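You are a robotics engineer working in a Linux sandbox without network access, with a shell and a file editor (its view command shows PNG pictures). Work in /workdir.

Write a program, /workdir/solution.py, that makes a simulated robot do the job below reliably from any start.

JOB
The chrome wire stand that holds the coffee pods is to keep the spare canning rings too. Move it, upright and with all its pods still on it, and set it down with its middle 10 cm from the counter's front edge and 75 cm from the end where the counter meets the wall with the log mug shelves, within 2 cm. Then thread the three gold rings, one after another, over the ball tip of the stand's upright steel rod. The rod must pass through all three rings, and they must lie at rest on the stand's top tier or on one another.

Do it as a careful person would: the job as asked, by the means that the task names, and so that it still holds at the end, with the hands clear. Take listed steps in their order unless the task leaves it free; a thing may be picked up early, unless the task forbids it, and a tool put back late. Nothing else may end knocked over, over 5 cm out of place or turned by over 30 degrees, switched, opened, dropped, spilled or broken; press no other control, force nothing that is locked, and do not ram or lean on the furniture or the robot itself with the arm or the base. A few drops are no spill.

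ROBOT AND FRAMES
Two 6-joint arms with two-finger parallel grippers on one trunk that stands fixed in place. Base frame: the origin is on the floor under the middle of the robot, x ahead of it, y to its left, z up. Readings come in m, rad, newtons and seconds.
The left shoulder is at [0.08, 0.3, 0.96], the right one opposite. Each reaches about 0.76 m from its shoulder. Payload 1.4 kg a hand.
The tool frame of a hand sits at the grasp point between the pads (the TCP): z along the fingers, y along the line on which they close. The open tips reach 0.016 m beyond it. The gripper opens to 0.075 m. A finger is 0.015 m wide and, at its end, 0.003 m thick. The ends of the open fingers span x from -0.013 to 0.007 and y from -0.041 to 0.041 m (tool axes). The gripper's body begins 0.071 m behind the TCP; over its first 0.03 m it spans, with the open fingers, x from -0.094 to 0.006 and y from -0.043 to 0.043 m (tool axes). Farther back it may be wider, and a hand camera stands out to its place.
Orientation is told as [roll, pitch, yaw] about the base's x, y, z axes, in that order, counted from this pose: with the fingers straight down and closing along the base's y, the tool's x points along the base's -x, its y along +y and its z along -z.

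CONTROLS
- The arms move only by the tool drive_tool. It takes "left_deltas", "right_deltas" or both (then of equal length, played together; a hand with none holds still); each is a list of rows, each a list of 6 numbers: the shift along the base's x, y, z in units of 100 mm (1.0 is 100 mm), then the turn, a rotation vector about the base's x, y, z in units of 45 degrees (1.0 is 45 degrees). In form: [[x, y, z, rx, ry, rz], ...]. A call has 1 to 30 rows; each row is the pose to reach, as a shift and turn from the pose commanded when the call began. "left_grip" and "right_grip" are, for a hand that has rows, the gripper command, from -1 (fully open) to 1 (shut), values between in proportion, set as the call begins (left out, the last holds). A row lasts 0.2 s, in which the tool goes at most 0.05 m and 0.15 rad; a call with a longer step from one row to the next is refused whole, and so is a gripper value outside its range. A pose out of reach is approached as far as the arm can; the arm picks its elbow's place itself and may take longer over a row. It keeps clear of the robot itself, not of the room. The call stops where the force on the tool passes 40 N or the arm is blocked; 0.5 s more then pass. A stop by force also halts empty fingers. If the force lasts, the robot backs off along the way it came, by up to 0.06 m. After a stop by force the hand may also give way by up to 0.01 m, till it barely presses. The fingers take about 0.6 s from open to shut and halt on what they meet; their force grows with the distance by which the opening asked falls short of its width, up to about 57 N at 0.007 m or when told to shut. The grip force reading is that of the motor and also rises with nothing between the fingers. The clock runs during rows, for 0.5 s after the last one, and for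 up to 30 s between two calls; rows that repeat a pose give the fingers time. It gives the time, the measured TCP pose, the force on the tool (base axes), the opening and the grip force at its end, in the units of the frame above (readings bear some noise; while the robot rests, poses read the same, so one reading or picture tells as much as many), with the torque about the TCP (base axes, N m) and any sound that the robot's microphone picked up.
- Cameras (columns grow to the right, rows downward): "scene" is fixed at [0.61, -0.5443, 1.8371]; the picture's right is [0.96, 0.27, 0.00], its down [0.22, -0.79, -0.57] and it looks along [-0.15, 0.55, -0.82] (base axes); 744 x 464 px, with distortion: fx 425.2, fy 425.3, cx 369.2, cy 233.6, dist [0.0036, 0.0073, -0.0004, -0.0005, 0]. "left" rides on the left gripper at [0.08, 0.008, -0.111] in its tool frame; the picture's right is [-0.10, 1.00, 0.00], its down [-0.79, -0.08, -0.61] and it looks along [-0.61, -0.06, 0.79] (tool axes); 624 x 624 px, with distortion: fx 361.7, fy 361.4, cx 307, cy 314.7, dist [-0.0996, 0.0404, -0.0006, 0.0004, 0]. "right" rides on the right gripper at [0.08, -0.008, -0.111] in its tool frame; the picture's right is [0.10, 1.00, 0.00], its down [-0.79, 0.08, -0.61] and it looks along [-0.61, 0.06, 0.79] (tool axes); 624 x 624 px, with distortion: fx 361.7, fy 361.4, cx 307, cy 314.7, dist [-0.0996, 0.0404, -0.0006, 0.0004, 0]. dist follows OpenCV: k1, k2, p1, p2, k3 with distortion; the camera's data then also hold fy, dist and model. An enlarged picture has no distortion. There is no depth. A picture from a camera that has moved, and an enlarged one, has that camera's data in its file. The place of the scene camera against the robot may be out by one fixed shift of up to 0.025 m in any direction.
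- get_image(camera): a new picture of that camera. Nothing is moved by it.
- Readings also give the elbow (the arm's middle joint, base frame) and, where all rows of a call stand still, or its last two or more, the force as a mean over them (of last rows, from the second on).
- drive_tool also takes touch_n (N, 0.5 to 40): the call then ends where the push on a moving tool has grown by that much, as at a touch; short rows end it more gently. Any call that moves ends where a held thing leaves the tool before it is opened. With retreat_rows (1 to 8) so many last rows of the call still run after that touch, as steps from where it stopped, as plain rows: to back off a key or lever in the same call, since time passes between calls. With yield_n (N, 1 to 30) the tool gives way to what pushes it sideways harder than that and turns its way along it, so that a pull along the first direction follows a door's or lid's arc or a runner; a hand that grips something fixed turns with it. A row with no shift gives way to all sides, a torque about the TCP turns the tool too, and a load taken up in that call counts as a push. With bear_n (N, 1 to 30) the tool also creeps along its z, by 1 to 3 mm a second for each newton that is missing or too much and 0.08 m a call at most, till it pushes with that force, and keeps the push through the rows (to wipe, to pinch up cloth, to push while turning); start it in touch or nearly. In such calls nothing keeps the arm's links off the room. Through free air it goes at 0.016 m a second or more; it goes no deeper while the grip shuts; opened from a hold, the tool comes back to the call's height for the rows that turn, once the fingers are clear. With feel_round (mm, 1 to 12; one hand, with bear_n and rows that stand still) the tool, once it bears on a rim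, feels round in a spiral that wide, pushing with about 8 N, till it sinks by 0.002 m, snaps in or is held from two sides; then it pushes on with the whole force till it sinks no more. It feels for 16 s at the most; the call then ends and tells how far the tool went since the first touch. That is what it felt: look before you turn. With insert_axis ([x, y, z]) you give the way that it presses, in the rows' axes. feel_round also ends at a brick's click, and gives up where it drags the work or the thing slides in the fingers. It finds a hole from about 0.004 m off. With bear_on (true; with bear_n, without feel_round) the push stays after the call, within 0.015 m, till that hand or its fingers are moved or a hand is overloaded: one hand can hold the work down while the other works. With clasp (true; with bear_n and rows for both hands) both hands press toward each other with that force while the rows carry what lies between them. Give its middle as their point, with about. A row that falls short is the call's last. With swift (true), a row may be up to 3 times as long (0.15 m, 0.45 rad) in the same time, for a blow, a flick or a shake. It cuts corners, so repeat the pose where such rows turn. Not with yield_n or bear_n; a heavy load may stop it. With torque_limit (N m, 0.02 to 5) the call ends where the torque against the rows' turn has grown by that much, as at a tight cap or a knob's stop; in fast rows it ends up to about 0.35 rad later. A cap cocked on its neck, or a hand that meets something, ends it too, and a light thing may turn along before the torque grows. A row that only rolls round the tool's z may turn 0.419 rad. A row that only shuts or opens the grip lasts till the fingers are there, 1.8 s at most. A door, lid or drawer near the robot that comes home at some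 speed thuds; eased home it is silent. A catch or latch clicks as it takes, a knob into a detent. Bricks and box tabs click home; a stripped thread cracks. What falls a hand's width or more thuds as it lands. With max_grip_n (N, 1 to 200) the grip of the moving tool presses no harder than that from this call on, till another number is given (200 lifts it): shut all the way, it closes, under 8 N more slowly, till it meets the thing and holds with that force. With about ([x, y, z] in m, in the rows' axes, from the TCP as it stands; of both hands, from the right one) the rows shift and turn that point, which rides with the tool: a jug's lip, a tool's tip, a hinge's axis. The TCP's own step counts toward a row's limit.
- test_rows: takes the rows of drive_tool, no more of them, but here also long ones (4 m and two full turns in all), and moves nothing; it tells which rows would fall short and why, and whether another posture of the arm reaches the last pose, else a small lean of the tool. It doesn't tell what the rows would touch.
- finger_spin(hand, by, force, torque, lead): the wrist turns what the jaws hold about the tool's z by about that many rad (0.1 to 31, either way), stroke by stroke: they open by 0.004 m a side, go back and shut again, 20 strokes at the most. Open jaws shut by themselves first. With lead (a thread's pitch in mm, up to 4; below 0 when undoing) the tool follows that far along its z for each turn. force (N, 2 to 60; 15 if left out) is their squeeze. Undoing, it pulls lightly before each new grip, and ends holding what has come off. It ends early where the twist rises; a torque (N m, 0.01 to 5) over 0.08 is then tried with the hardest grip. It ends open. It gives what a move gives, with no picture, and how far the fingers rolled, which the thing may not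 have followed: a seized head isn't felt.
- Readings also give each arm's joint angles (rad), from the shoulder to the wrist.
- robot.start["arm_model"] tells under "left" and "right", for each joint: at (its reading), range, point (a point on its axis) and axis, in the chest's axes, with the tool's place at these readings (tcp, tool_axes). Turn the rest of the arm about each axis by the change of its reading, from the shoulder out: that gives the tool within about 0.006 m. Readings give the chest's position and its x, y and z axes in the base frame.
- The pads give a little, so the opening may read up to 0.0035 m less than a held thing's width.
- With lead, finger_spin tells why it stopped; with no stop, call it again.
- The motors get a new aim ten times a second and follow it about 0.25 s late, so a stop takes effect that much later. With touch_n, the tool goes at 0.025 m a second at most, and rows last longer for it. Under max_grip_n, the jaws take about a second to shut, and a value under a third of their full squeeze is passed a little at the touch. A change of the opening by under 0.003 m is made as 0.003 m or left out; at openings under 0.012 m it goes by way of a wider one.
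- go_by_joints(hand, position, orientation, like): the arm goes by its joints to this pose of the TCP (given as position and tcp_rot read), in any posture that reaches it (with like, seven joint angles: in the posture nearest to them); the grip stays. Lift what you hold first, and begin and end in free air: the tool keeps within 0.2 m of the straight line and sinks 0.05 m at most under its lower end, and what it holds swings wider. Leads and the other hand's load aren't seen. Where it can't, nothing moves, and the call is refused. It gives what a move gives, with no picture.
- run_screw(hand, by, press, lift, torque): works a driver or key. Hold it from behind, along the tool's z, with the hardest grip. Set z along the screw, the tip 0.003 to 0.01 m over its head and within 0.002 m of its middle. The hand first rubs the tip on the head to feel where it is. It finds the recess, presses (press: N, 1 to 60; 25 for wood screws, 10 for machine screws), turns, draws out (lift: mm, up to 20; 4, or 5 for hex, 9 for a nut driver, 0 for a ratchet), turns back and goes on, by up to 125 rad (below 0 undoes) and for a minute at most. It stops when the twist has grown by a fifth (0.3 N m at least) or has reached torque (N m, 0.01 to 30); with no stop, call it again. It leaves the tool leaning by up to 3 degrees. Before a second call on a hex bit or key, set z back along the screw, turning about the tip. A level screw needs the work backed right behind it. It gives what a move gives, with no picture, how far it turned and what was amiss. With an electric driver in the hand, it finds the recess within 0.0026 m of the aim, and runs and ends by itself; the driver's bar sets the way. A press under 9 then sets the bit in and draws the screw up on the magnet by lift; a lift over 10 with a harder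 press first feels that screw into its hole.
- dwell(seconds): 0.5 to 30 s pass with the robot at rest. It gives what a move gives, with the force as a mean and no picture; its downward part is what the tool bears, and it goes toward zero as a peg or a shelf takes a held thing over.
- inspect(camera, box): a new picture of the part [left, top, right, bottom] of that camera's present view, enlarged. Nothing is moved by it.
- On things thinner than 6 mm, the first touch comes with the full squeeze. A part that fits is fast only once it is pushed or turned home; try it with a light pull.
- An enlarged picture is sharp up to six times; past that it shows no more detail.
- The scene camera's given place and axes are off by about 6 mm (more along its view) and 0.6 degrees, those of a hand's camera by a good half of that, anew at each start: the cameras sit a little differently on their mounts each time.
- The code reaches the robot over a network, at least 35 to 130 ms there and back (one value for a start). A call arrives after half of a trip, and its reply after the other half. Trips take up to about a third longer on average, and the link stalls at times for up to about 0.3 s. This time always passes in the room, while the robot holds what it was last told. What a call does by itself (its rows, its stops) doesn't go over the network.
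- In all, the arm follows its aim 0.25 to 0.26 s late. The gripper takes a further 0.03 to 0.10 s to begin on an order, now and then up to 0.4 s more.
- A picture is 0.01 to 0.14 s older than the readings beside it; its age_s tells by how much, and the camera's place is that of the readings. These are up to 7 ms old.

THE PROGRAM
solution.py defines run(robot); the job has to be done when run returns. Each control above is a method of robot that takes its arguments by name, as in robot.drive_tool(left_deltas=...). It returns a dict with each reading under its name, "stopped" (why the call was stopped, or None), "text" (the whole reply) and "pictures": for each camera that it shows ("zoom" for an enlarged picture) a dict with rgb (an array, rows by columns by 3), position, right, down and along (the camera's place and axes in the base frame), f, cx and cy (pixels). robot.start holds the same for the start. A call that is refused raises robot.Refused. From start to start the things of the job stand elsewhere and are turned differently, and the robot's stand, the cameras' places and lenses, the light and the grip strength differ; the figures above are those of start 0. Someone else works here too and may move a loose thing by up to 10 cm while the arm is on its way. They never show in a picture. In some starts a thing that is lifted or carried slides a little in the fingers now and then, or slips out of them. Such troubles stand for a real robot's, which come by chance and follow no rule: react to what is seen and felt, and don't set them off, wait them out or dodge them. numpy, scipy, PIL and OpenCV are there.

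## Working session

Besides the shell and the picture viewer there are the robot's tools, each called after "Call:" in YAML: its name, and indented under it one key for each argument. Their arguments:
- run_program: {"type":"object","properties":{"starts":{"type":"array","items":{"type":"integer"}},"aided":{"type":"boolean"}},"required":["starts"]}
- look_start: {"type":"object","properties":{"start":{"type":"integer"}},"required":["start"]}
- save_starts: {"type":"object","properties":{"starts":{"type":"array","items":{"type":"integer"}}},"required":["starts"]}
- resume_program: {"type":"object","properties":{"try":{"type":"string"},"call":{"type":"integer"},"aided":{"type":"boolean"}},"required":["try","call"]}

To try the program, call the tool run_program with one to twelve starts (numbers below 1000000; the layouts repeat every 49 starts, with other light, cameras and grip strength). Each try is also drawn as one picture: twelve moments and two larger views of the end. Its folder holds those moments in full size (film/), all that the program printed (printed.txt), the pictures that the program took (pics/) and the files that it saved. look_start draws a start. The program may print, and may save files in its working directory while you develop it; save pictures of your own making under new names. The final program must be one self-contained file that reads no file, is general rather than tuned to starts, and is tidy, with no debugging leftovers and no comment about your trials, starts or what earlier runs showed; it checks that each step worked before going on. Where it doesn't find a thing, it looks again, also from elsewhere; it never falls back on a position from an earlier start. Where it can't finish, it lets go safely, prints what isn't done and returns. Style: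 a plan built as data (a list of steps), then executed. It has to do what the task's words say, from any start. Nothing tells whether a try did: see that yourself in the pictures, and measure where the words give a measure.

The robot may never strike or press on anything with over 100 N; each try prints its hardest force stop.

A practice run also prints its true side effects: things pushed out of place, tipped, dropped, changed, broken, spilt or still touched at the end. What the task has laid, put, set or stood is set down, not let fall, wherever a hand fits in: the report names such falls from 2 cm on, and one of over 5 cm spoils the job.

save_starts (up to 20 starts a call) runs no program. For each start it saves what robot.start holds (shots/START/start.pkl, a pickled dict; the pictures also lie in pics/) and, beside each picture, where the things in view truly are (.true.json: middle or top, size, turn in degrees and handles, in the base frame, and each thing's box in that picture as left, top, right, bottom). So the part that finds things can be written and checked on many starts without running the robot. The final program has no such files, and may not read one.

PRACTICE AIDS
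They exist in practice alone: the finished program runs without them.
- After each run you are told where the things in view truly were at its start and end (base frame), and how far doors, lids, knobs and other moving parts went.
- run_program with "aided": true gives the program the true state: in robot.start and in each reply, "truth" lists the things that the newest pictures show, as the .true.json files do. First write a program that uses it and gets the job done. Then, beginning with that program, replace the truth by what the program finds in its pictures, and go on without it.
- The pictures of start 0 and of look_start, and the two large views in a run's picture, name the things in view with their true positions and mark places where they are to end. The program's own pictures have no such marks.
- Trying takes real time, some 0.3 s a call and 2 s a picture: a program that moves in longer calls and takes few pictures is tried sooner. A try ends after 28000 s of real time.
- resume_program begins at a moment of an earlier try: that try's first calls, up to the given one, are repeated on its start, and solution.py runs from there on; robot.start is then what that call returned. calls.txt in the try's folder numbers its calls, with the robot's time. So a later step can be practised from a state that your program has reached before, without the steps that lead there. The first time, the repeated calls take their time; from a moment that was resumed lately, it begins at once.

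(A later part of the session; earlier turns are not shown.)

```bash
cd /workdir; sed -n 1,420p solution.py
```

```text
"""Move the pod stand to its new place, then thread the three canning rings over its rod.

The scene camera finds the counter's corner and the things on it. Every grasp and every
threading is then aimed with the hand's own camera, by fitting the thing's known outline.
Lengths are in metres; the hand's tilt (from straight down) and yaw are in degrees.
"""
from collections import Counter, namedtuple
from functools import cache

import cv2
import numpy as np
from scipy.spatial.transform import Rotation

# The job.
FROM_EDGE, FROM_WALL = 0.10, 0.75
RING_COUNT = 3

# Sizes of the things and of the fixed furniture.
COUNTER_Z = 0.91
COUNTER_SPAN = ((0.40, 0.90), (-0.70, 0.70))   # where things are sought: from the robot, across and along the counter
SLAB_THICKNESS, SLAB_CHAMFER, HANDLES_PROUD = 0.035, 0.0075, 0.015
TRIM_DEPTH, TRIM_HEIGHTS = 0.02, (0.005, 0.06)
POD_COUNT, POD_RIM, POD_TOP = 4, 0.0215, 0.052
BASE_RADIUS, BASE_HEIGHT = 0.0742, 0.0075
HOOP_RADIUS, HOOP_HEIGHTS, WIRE_RADIUS = 0.0699, (0.0904, 0.1654), 0.0018
TIER_HEIGHT = HOOP_HEIGHTS[1] + WIRE_RADIUS
ROD_RADIUS, BALL_RADIUS, BALL_HEIGHT = 0.0033, 0.0108, 0.2393
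RING_RADIUS, RING_HOLE, RING_HEIGHT = 0.0368, 0.0292, 0.015
RING_WALL, RING_CHAMFER = 0.0024, 0.0014
CANISTER_RADIUS, CANISTER_HEIGHT, LABEL_HEIGHTS = 0.043, 0.25, (0.03, 0.17)

UP = np.array([0.0, 0.0, 1.0])
ZERO = np.zeros(3)
LEVEL = np.eye(3)


class Trouble(Exception):
    """A step cannot go on."""


def unit(vectors):
    return vectors / (np.linalg.norm(vectors, axis=-1, keepdims=True) + 1e-12)


def turn(rotvec):
    return Rotation.from_rotvec(rotvec).as_matrix()


def rotvec_of(matrix):
    return Rotation.from_matrix(matrix).as_rotvec()


def heading(yaw):
    return np.stack([np.cos(np.radians(yaw)), np.sin(np.radians(yaw)), np.zeros(np.shape(yaw))], -1)


def at_height(point, z):
    return np.array([point[0], point[1], z])


def apart(a, b):
    """Distance as seen from above."""
    return float(np.hypot(a[0] - b[0], a[1] - b[1]))


# ---------------------------------------------------------------------------- pictures

EDGE_NOISE = 0.002
FRONT_MATCH = 0.3
TRIM_SHADES = (0.43, 0.85)   # how much redder than the counter the picture is at the trim's lower and upper edge

# A thing's foot (or a ring's middle), its axes, and how well its outline matched (0 to 1).
Sighting = namedtuple("Sighting", "place axes score")
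Edge = namedtuple("Edge", "yaw distance score")


def camera_axes(picture):
    return Rotation.from_matrix(np.transpose([picture["right"], picture["down"], picture["along"]])).as_matrix()


def sample(image, pixels):
    """The image's values at rows and columns of pixels; zero outside it."""
    return cv2.remap(image, np.ascontiguousarray(pixels, np.float32), None, cv2.INTER_LINEAR)


class View:
    """An undistorted picture with its camera, its edges and its golden parts."""

    def __init__(self, picture, eye, axes):
        self.eye, self.axes = eye, axes
        self.f, self.centre = picture["f"], np.array([picture["cx"], picture["cy"]])
        self.size = np.array(picture["rgb"].shape[1::-1])
        self.rgb = cv2.GaussianBlur(picture["rgb"].astype(np.float32), (0, 0), 0.8)
        dx, dy = (cv2.Sobel(np.log(self.rgb + 25), -1, *way, scale=1 / 8) for way in ((1, 0), (0, 1)))
        xx, xy, yy = (dx * dx).sum(2), (dx * dy).sum(2), (dy * dy).sum(2)
        self.edges = np.dstack([xx - yy, 2 * xy]) / (xx + yy + EDGE_NOISE)[..., None]
        red, green, blue = cv2.split(self.rgb)
        self.gold = (np.minimum(red, green) - blue) / (red + green + blue + 20)

    def project(self, points):
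        local = (points - self.eye) @ self.axes
        return self.centre + self.f * local[..., :2] / np.maximum(local[..., 2:], 0.01)

    def shows(self, pixels):
        return np.all((pixels > 1) & (pixels < self.size - 2), axis=-1)

    def pixels_per_metre(self, point):
        return self.f / np.linalg.norm(point - self.eye)

    def trace(self, points, tangents):
        """The pixels of an outline, and the directions across it."""
        pixels = self.project(points)
        way = unit(self.project(points + 1e-4 * tangents) - pixels)
        return pixels, np.stack([-way[..., 1], way[..., 0]], -1)

    def support(self, pixels, across, blur=0):
        """How well the picture's edges agree with an outline, point by point (-1 to 1)."""
        field = sample(cv2.GaussianBlur(self.edges, (0, 0), blur) if blur else self.edges, pixels)
        x, y = across[..., 0], across[..., 1]
        return field[..., 0] * (x * x - y * y) + field[..., 1] * 2 * x * y


# An outline is a function of the eye's place in the thing's frame. It gives rows of
# points on the visible contours, each followed by the contour's direction.

def circle(radius, z, count=72):
    angles = np.linspace(0, 2 * np.pi, count, endpoint=False)
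    cos, sin = np.cos(angles), np.sin(angles)
    return np.c_[radius * cos, radius * sin, np.full(count, z), -sin, cos, np.zeros(count)]


def line(start, end, count):
    return np.c_[np.linspace(start, end, count), np.tile(unit(np.subtract(end, start)), (count, 1))]


def tube(core, radius, eye):
    sideways = np.c_[radius * unit(np.cross(core[:, :3] - eye, core[:, 3:])), np.zeros((len(core), 3))]
    return np.vstack([core + sideways, core - sideways])


def facing(rim, eye):
    return (rim[:, :2] * (eye[:2] - rim[:, :2])).sum(1) > 0


def sight_radius(rim, eye, z):
    """How far from the axis the lines of sight to a rim's points pass the height z."""
    share = (z - eye[2]) / (rim[:, 2:3] - eye[2])
    return np.linalg.norm(eye[:2] + share * (rim[:, :2] - eye[:2]), axis=1)


def ball_outline(eye, count):
    to_ball = unit(BALL_HEIGHT * UP - eye)
    sideways = unit(np.cross(to_ball, UP))
    disc = np.array([sideways, np.cross(to_ball, sideways), to_ball])
    return (circle(BALL_RADIUS, 0, count).reshape(-1, 2, 3) @ disc).reshape(-1, 6) + np.r_[BALL_HEIGHT * UP, ZERO]


def rod_outline(eye, lowest):
    return tube(line(lowest * UP, (BALL_HEIGHT - BALL_RADIUS) * UP, 36), ROD_RADIUS, eye)


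def tip_outline(eye):
    return np.vstack([ball_outline(eye, 150), rod_outline(eye, TIER_HEIGHT + 2 * RING_HEIGHT)])


def stand_outline(eye):
    hoops = [tube(circle(HOOP_RADIUS, z), WIRE_RADIUS, eye) for z in HOOP_HEIGHTS]
    base = np.vstack([circle(BASE_RADIUS, 0), circle(BASE_RADIUS, BASE_HEIGHT)])
    return np.vstack([ball_outline(eye, 32), rod_outline(eye, HOOP_HEIGHTS[0]), *hoops, base[facing(base, eye)]])


def ring_outline(eye):
    if eye[2] < 0:
        return ring_outline(eye * [1, 1, -1]) * [1, 1, -1, 1, 1, -1]
    half = RING_HEIGHT / 2
    wall = np.vstack([circle(RING_RADIUS, -half), circle(RING_RADIUS, half - RING_CHAMFER)])
    top = circle(RING_RADIUS - RING_CHAMFER / 2, half - RING_CHAMFER / 3)
    foot = circle(RING_RADIUS - RING_WALL, -half)
    sides = tube(line(-0.7 * half * UP, 0.5 * half * UP, 10), RING_RADIUS, eye)
    return np.vstack([wall[facing(wall, eye)], top[~facing(top, eye)], sides, circle(RING_HOLE, half),
                      foot[sight_radius(foot, eye, half) < RING_HOLE]])


def canister_outline(eye):
    rims = np.vstack([circle(CANISTER_RADIUS, z) for z in (0, *LABEL_HEIGHTS)])
    sides = tube(line(ZERO, LABEL_HEIGHTS[1] * UP, 50), CANISTER_RADIUS, eye)
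    return np.vstack([rims[facing(rims, eye)], sides])


def placed(outline, view, place, axes):
    rows = outline((view.eye - place) @ axes)
    return rows[:, :3] @ axes.T + place, rows[:, 3:] @ axes.T


def match(view, outline, place, axes=LEVEL):
    """The share of an outline that the picture bears out."""
    pixels, across = view.trace(*placed(outline, view, place, axes))
    shown = view.shows(pixels)
    return float(view.support(pixels[None], across[None])[0][shown].sum() / max(shown.sum(), 0.4 * len(shown)))


def fit(view, outline, place, axes, lean, reach):
    """Pull an outline onto the edges within reach, leaning it by about lean at the most."""
    freedom = np.array([0.03, 0.03, 0.03, lean, lean])
    moved = np.zeros(5)
    for width in np.geomspace(max(reach * view.pixels_per_metre(place), 1.5), 1.0, 8).repeat(3):
        points, tangents = placed(outline, view, place, axes)
        pixels, across = view.trace(points, tangents)
        offsets = np.arange(-round(3 * width), round(3 * width) + 1.0)
        strength = view.support(pixels[:, None] + offsets[:, None] * across[:, None], across[:, None])
        pull = np.maximum(strength, 0) ** 2 * np.exp(-0.5 * (offsets / width) ** 2)
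        total = pull.sum(1) + 1e-9
        weight = total / (total + 1.0) / (2 * width) ** 2
        ways = [*LEVEL, *(np.cross(axis, points - place) for axis in LEVEL[:2])]
        slopes = np.stack([((view.project(points + 1e-5 * way) - pixels) * across).sum(1) for way in ways], 1)
        slopes *= freedom / 1e-5
        step = np.linalg.solve(slopes.T * weight @ slopes + np.eye(5),
                               1.5 * slopes.T @ (weight * (pull @ offsets) / total) - moved)
        moved += step
        place, axes = place + (step * freedom)[:3], turn(np.r_[(step * freedom)[3:], 0]) @ axes
    return Sighting(place, axes, match(view, outline, place, axes))


def turned_to(eye, places, rows):
    """Rows made for an eye along +x, for a round thing at each place: turned so as to face the eye."""
    ahead = unit((eye - places) * [1, 1, 0])
    frames = np.stack([ahead, np.cross(UP, ahead), np.broadcast_to(UP, ahead.shape)], 1)
    return rows @ frames


def edge_evidence(view, outline, places, leans, blur):
    """How well the blurred edges agree with the outline at each of many poses."""
    away = view.eye - places.mean(0)
    rows = outline(np.array([np.hypot(away[0], away[1]), 0, away[2]]))[::3]
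    points, tangents = (turned_to(view.eye, places, part) @ leans for part in (rows[:, :3], rows[:, 3:]))
    return view.support(*view.trace(points + places[:, None], tangents), blur).mean(1)


def ring_evidence(view, places):
    """How much of the way round each place is golden against its surroundings and its middle (up to 1)."""
    body, outside = circle(0.034, 0.003, 24)[:, :3], circle(0.05, 0, 24)[:, :3]
    outside[:, 2] = -outside[:, 0] * RING_HEIGHT / 0.1
    body, outside, middle = (sample(view.gold, view.project(turned_to(view.eye, places, part) + places[:, None]))
                             for part in (body, outside, np.zeros((1, 3))))
    contrast = [np.clip((body - other) / 0.07, -1, 1).mean(1) for other in (outside, middle)]
    return 0.7 * contrast[0] + 0.3 * contrast[1]


def golden_wall(view, ring):
    """Whether a good part of a ring's near wall is golden."""
    wall = circle(RING_RADIUS, -0.002)
    points = wall[facing(wall, (view.eye - ring.place) @ ring.axes), :3] @ ring.axes.T + ring.place
    return np.mean(sample(view.gold, view.project(points)[None]) > 0.1) > 0.3


def peaks(places, scores, spacing, count):
    """Indices of the best scores whose places lie apart."""
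    found, scores = [], scores.copy()
    while len(found) < count and scores.max() > -np.inf:
        found.append(int(scores.argmax()))
        scores[np.linalg.norm(places - places[found[-1]], axis=1) < spacing] = -np.inf
    return found


def locate(view, outline, guess, spread, lean=0.0, axes=LEVEL):
    """The best fit of an outline within about spread (along x, y, z) of a guess."""
    def steepness(place, axes):
        return np.abs((unit(view.eye - place) * axes[..., 2]).sum(-1))

    def edge_on(*pose):
        """Any two lines would pass for a ring seen edge-on, so that counts only where it is expected."""
        return (steepness(*pose) < min(0.11, steepness(guess, axes) - 0.085)) & (outline is ring_outline)

    def plausible(seen):
        return (np.linalg.norm(seen.place - guess) < 2 * np.max(spread) + 0.003 and not edge_on(seen.place, seen.axes)
                and (outline is not ring_outline or golden_wall(view, seen)))

    draws = np.random.default_rng(0).uniform(-1, 1, (6000, 5))
    places = guess + spread * draws[:, :3]
    leans = turn(np.c_[lean * draws[:, 3:], np.zeros(len(draws))]) @ axes
    reach = max(0.002, 0.04 * np.max(spread))
    scores = edge_evidence(view, outline, places, leans.transpose(0, 2, 1), reach * view.pixels_per_metre(guess))
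    starts = [(places[i], leans[i]) for i in peaks(places, scores - edge_on(places, leans), 3 * reach, 8)]
    fits = [fit(view, outline, *start, lean, 1.3 * reach) for start in [(guess, axes), *starts]]
    return max([Sighting(guess, axes, 0.0), *filter(plausible, fits)], key=lambda seen: seen.score)


def grid(yaw, span, step, z):
    """Places all over a part of the counter, which lies in the direction yaw from the robot."""
    xs, ys = (np.arange(low, high, step) for low, high in span)
    return np.stack(np.meshgrid(xs, ys, [z]), -1).reshape(-1, 3) @ turn(np.radians(yaw) * UP).T


def ring_candidates(view, yaw):
    """Places on the counter where the picture may show a ring."""
    places = grid(yaw, COUNTER_SPAN, 0.005, COUNTER_Z + RING_HEIGHT / 2)
    scores = ring_evidence(view, places)
    return [places[i] for i in peaks(places, scores, 0.05, 6) if scores[i] > 0.55]


def count_pods(view, stand):
    """How many green-rimmed lids show on the stand's base."""
    red, green, blue = cv2.split(view.rgb / np.sqrt(np.median(view.rgb, axis=(0, 1)) + 1))
    greenish = np.float32(green > 1.1 * np.maximum(red, blue))
    lids = np.vstack([circle(radius, POD_TOP, 120)[:, :3] for radius in np.arange(0.03, 0.07, 0.002)])
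    rims = (lids[:, None] + circle(POD_RIM, 0, 36)[:, :3]) @ stand.axes.T + stand.place
    scores = sample(greenish, view.project(rims)).mean(1)
    return sum(scores[i] > 0.27 for i in peaks(lids, scores, 2 * POD_RIM, 6))


def counter_colour(view, yaw):
    """The commonest colour of a strip of the counter well behind its front edge; black if that is out of view."""
    pixels = view.project(grid(yaw, ((0.55, 0.655), (-0.44, 0.445)), 0.01, COUNTER_Z))
    colours = sample(view.rgb, pixels[None])[0][view.shows(pixels)]
    return np.median(colours, axis=0) if len(colours) else ZERO


def shade_of(view, colour, mix):
    """A weighed sum of the logarithms of red, green and blue that is zero for the colour given."""
    return np.float32(np.log((view.rgb + 10) / (colour + 10)) @ mix)


def step_scores(view, shade, starts, ends, inward):
    """How clearly a shade drops past zero across each of many lines (up to 1), going against inward."""
    points = np.linspace(starts, ends, 100, axis=1)
    pixels, across = view.trace(points, unit(ends - starts)[:, None])
    across *= np.sign(((view.project(points + 0.001 * inward) - pixels) * across).sum(2, keepdims=True))
    steps = 0
    for far in (1, 2, 3):
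        inside, outside = sample(shade, pixels + far * across), sample(shade, pixels - far * across)
        steps += np.tanh((inside - outside) / 0.3) * np.clip(1 + np.minimum(inside, -outside) / 0.2, 0, 1) / 3
    steps *= np.clip(2 * view.support(pixels, across), 0, 1)
    shown = view.shows(pixels + 3 * across) & view.shows(pixels - 3 * across)
    return (steps * shown).sum(1) / np.maximum(shown.sum(1), 40)


def find_front_edge(view, about, step=0.001):
    """The slab's front edge, as the yaw of its normal (within 8 degrees of about) and its distance, and its score."""
    yaws, distances = (part.ravel() for part in np.meshgrid(about + np.arange(-8, 8.01, 250 * step),
                                                            np.arange(0.33, 0.62, step)))
    inward, half = heading(yaws), 0.45 * heading(yaws + 90)
    z = COUNTER_Z - np.where(inward @ view.eye > distances, SLAB_CHAMFER, SLAB_THICKNESS)
    middles = distances[:, None] * inward + z[:, None] * UP
    shade = shade_of(view, counter_colour(view, about), (0, 0, 1)) + 0.3
    scores = step_scores(view, shade, middles - half, middles + half, inward[:, None])
    best = scores.argmax()
    return Edge(yaws[best], distances[best], scores[best])


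def find_wall(view, colour, near, along):
    """Where the front edge meets the wall, and how clearly (0 if not).

    It is told by both edges of the wooden trim, with wood between them and the bare counter before them.
    """
    places, inward = near + np.arange(-0.2, 0.2, 0.001)[:, None] * along, 0.26 * np.cross(UP, along)
    paleness = shade_of(view, colour, (-2, 1, 1))
    lower, upper = (step_scores(view, paleness + drop, places + z * UP, places + z * UP + inward, along)
                    for z, drop in zip(TRIM_HEIGHTS, TRIM_SHADES))
    foot = np.linspace(places, places + inward, 100, axis=1)
    wood_above, wood_before = ((sample(paleness, view.project(foot + shift)) < -TRIM_SHADES[0]).mean(1)
                               for shift in (0.03 * UP, 0.015 * along))
    scores = (lower + 0.1) * (upper + 0.1) * np.maximum(wood_above - wood_before, 0)
    best, rival = peaks(places, scores, 0.02, 2)
    return places[best] - TRIM_DEPTH * along, scores[best] * (scores[best] > max(0.07, 2 * scores[rival]))


class Camera:
    """Takes enlarged pictures. A hand camera's eye and axes are kept in the tool frame."""

    def __init__(self, robot, name, arm=None):
        self.robot, self.name, self.arm = robot, name, arm
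        picture = robot.start["pictures"][name]
        self.f, self.centre = picture["f"], np.array([picture["cx"], picture["cy"]])
        self.size = np.array(picture["rgb"].shape[1::-1])
        self.eye, self.axes = np.array(picture["position"]), camera_axes(picture)
        if arm:
            self.eye, self.axes = arm.axes.T @ (self.eye - arm.tcp), arm.axes.T @ self.axes

    def pose(self):
        if self.arm is None:
            return self.eye, self.axes
        return self.arm.spot(self.eye).point, self.arm.true_axes @ self.axes

    def look(self, point=None, radius=0.0):
        """A picture of all within radius of a point, or of the whole view."""
        box = np.r_[0, 0, self.size]
        if point is not None:
            eye, axes = self.pose()
            local = (point - eye) @ axes
            scale = self.f / max(local[2], 0.05)
            half = np.clip(scale * radius, self.size.min() / 12, self.size.min() / 2)
            middle = np.clip(self.centre + scale * local[:2], half, self.size - half)
            box = np.r_[middle - half, middle + half]
        picture = self.robot.inspect(camera=self.name, box=[int(value) for value in box])["pictures"]["zoom"]
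        if self.arm:
            axes = camera_axes(picture) @ self.axes.T
            self.arm.update(picture["position"] - axes @ self.eye, axes)
        return View(picture, *self.pose())

    def level(self, sightings, heights):
        """Put the camera's pose right, given upright things and the heights of their places."""
        rows, misses = [np.diag([1 / 0.012, 1 / 0.012, 1 / 0.02])], [ZERO]
        for (place, axes, _), height in zip(sightings, heights):
            x, y, _ = place - self.eye
            rows.append([[y / 0.003, -x / 0.003, 1 / 0.003], [0, 1 / 0.008, 0], [1 / 0.008, 0, 0]])
            misses.append([(height - place[2]) / 0.003, -axes[0, 2] / 0.008, axes[1, 2] / 0.008])
        about_x, about_y, rise = np.linalg.lstsq(np.vstack(rows), np.concatenate(misses), rcond=None)[0]
        self.eye, self.axes = self.eye + rise * UP, turn([about_x, about_y, 0]) @ self.axes


# ---------------------------------------------------------------------------- arms

FINGERS_DOWN = np.diag([-1.0, 1.0, -1.0])
FULL_GAP = 0.075
JOINT_LAG = np.array([4, 10, 9, 9, 6, 5]) * 1e-3       # rad by which friction holds a joint back
JOINT_STIFFNESS = np.array([80, 80, 80, 10, 10, 10])   # N m / rad
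ELBOW, ELBOW_STRAIGHT = 2, 0.24
TUCKED = 0.19   # the hand comes no nearer than this to the arm's upright axis

# A nearly straight or fast elbow leaves the hand far from where it is read. So the elbow keeps
```

Call:
run_program:
  starts: [673,722,771,820,869,918]

```text
start 673: the program ran to its end; ended at 366 s after 249 calls; force stops 0; side effects: none; picture: runs/046_start673/film.png
truly, at the start (base frame, m): pod stand middle [0.268, 0.637, 1.035], turned 123.0 degrees; coffee counter top [1.219, -0.056, 0.91], turned -45.0 degrees; canning ring middle [0.38, 0.501, 0.917], turned 19.0 degrees; canning ring middle [0.469, 0.405, 0.917], turned -108.0 degrees; canning ring middle [0.725, 0.042, 0.917], turned 8.0 degrees; coffee pod middle [0.225, 0.641, 0.94], turned 127.0 degrees; coffee pod middle [0.262, 0.589, 0.94], turned 128.0 degrees; coffee pod middle [0.277, 0.679, 0.94], turned 125.0 degrees; coffee pod middle [0.313, 0.627, 0.94], turned 125.0 degrees; back door lever middle [-0.165, 0.657, 0.98], turned to -0.0 degrees (shut 0.0, open 45.0); coffee cabinet left drawer middle [0.371, 0.643, 0.742], slid to 0.0 (shut 0.0, open 0.384); mug middle [0.211, 0.803, 1.345], turned 25.0 degrees
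truly, at the end (base frame, m): pod stand middle [0.596, 0.244, 1.035], turned 62.0 degrees; coffee counter top [1.219, -0.056, 0.91], turned -45.0 degrees; canning ring middle [0.602, 0.247, 1.101], turned -21.0 degrees; canning ring middle [0.598, 0.244, 1.086], turned -73.0 degrees; canning ring middle [0.598, 0.248, 1.116], turned 17.0 degrees; coffee pod middle [0.552, 0.227, 0.94], turned 66.0 degrees; coffee pod middle [0.58, 0.284, 0.94], turned 65.0 degrees; coffee pod middle [0.61, 0.2, 0.94], turned 64.0 degrees; coffee pod middle [0.638, 0.257, 0.94], turned 63.0 degrees
truly, parts that move: back door lever turns from 0 (shut) to 45 (open) degrees: -0 at the start, -0 to -0 on the way, -0 at the end; coffee cabinet left drawer slides from 0 (shut) to 384 (open) mm: 0 at the start, 0 to 0 on the way, 0 at the end; coffee maker lid turns from 0 (shut) to 75 (open) degrees: 54.9 at the start, 54.9 to 54.9 on the way, 54.9 at the end; pendant light switch turns from -25 (shut) to 25 (open) degrees: 25 at the start, 25 to 25 on the way, 25 at the end; ceiling light switch turns from -25 (shut) to 25 (open) degrees: -25 at the start, -25 to -25 on the way, -25 at the end; pod coffee maker small cup button slides from 0 (shut) to 3 (open) mm: -0 at the start, -0 to -0 on the way, -0 at the end; pod coffee maker large cup button slides from 0 (shut) to 3 (open) mm: -0 at the start, -0 to -0 on the way, -0 at the end; coffee cabinet right drawer slides from 0 (shut) to 384 (open) mm: 0 at the start, 0 to 0 on the way, 0 at the end
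thread ring 1: the left hand does not see the thing where it was
Done: the stand is at its new place with the three rings on its rod.

start 722: the simulator could not run this start; take another

start 771: the simulator could not run this start; take another

start 820: the simulator could not run this start; take another

start 869: the program ran to its end; ended at 305 s after 224 calls; force stops 0; side effects: none; picture: runs/046_start869/film.png
truly, at the start (base frame, m): pod stand middle [0.269, 0.639, 1.035], turned 125.0 degrees; coffee counter top [1.219, -0.056, 0.91], turned -45.0 degrees; canning ring middle [0.38, 0.501, 0.917], turned 19.0 degrees; canning ring middle [0.469, 0.405, 0.917], turned -108.0 degrees; canning ring middle [0.725, 0.042, 0.917], turned 8.0 degrees; coffee pod middle [0.225, 0.643, 0.94], turned 127.0 degrees; coffee pod middle [0.264, 0.592, 0.94], turned 127.0 degrees; coffee pod middle [0.276, 0.681, 0.94], turned 127.0 degrees; coffee pod middle [0.314, 0.631, 0.94], turned 126.0 degrees; coffee cabinet left drawer middle [0.371, 0.643, 0.742], slid to 0.0 (shut 0.0, open 0.384); mug middle [0.211, 0.803, 1.345], turned 25.0 degrees
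truly, at the end (base frame, m): pod stand middle [0.598, 0.248, 1.035], turned 67.0 degrees; coffee counter top [1.219, -0.056, 0.91], turned -45.0 degrees; canning ring middle [0.601, 0.246, 1.101], turned -24.0 degrees; canning ring middle [0.596, 0.245, 1.086], turned -132.0 degrees; canning ring middle [0.6, 0.245, 1.116], turned 26.0 degrees; coffee pod middle [0.555, 0.228, 0.94], turned 69.0 degrees; coffee pod middle [0.578, 0.287, 0.94], turned 68.0 degrees; coffee pod middle [0.615, 0.205, 0.94], turned 67.0 degrees
truly, parts that move: coffee cabinet left drawer slides from 0 (shut) to 384 (open) mm: 0 at the start, 0 to 0 on the way, 0 at the end; coffee maker lid turns from 0 (shut) to 75 (open) degrees: 54.9 at the start, 54.9 to 54.9 on the way, 54.9 at the end; pendant light switch turns from -25 (shut) to 25 (open) degrees: 25 at the start, 25 to 25 on the way, 25 at the end; ceiling light switch turns from -25 (shut) to 25 (open) degrees: -25 at the start, -25 to -25 on the way, -25 at the end; pod coffee maker large cup button slides from 0 (shut) to 3 (open) mm: -0 at the start, -0 to -0 on the way, -0 at the end; coffee cabinet right drawer slides from 0 (shut) to 384 (open) mm: 0 at the start, 0 to 0 on the way, 0 at the end; sideboard left drawer slides from 0 (shut) to 384 (open) mm: 0 at the start, 0 to 0 on the way, 0 at the end
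Done: the stand is at its new place with the three rings on its rod.

start 918: the program ran to its end; ended at 544 s after 269 calls; force stops 0; side effects: none; picture: runs/046_start918/film.png
truly, at the start (base frame, m): pod stand middle [0.268, 0.637, 1.035], turned 124.0 degrees; coffee counter top [1.219, -0.056, 0.91], turned -45.0 degrees; canning ring middle [0.38, 0.501, 0.917], turned 19.0 degrees; canning ring middle [0.469, 0.405, 0.917], turned -108.0 degrees; canning ring middle [0.725, 0.042, 0.917], turned 8.0 degrees; coffee pod middle [0.226, 0.64, 0.94], turned 127.0 degrees; coffee pod middle [0.263, 0.59, 0.94], turned 127.0 degrees; coffee pod middle [0.276, 0.68, 0.94], turned 126.0 degrees; coffee pod middle [0.314, 0.629, 0.94], turned 126.0 degrees; coffee cabinet left drawer middle [0.371, 0.643, 0.742], slid to 0.0 (shut 0.0, open 0.384); mug middle [0.211, 0.803, 1.345], turned 25.0 degrees
truly, at the end (base frame, m): pod stand middle [0.594, 0.251, 1.035], turned 61.0 degrees; coffee counter top [1.219, -0.056, 0.91], turned -45.0 degrees; canning ring middle [0.599, 0.251, 1.101], turned -23.0 degrees; canning ring middle [0.595, 0.25, 1.086], turned -130.0 degrees; canning ring middle [0.812, 0.011, 0.917], turned 8.0 degrees; coffee pod middle [0.55, 0.234, 0.94], turned 64.0 degrees; coffee pod middle [0.578, 0.289, 0.94], turned 64.0 degrees; coffee pod middle [0.607, 0.206, 0.94], turned 63.0 degrees; coffee pod middle [0.638, 0.263, 0.94], turned 63.0 degrees
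truly, parts that move: coffee cabinet left drawer slides from 0 (shut) to 384 (open) mm: 0 at the start, 0 to 0 on the way, 0 at the end; coffee maker lid turns from 0 (shut) to 75 (open) degrees: 54.9 at the start, 54.9 to 54.9 on the way, 54.9 at the end; pendant light switch turns from -25 (shut) to 25 (open) degrees: 25 at the start, 25 to 25 on the way, 25 at the end; ceiling light switch turns from -25 (shut) to 25 (open) degrees: -25 at the start, -25 to -25 on the way, -25 at the end; coffee cabinet right drawer slides from 0 (shut) to 384 (open) mm: 0 at the start, 0 to 0 on the way, 0 at the end
thread ring 3: the ring has been moved
thread ring 3: neither hand has a clear way to a ring
thread ring 3: neither hand has a clear way to a ring
thread ring 3: neither hand has a clear way to a ring
thread ring 3: neither hand has a clear way to a ring
thread ring 3: neither hand has a clear way to a ring
thread ring 3: neither hand has a clear way to a ring
thread ring 3: neither hand has a clear way to a ring
thread ring 3: neither hand has a clear way to a ring
Not done: thread ring 3
```

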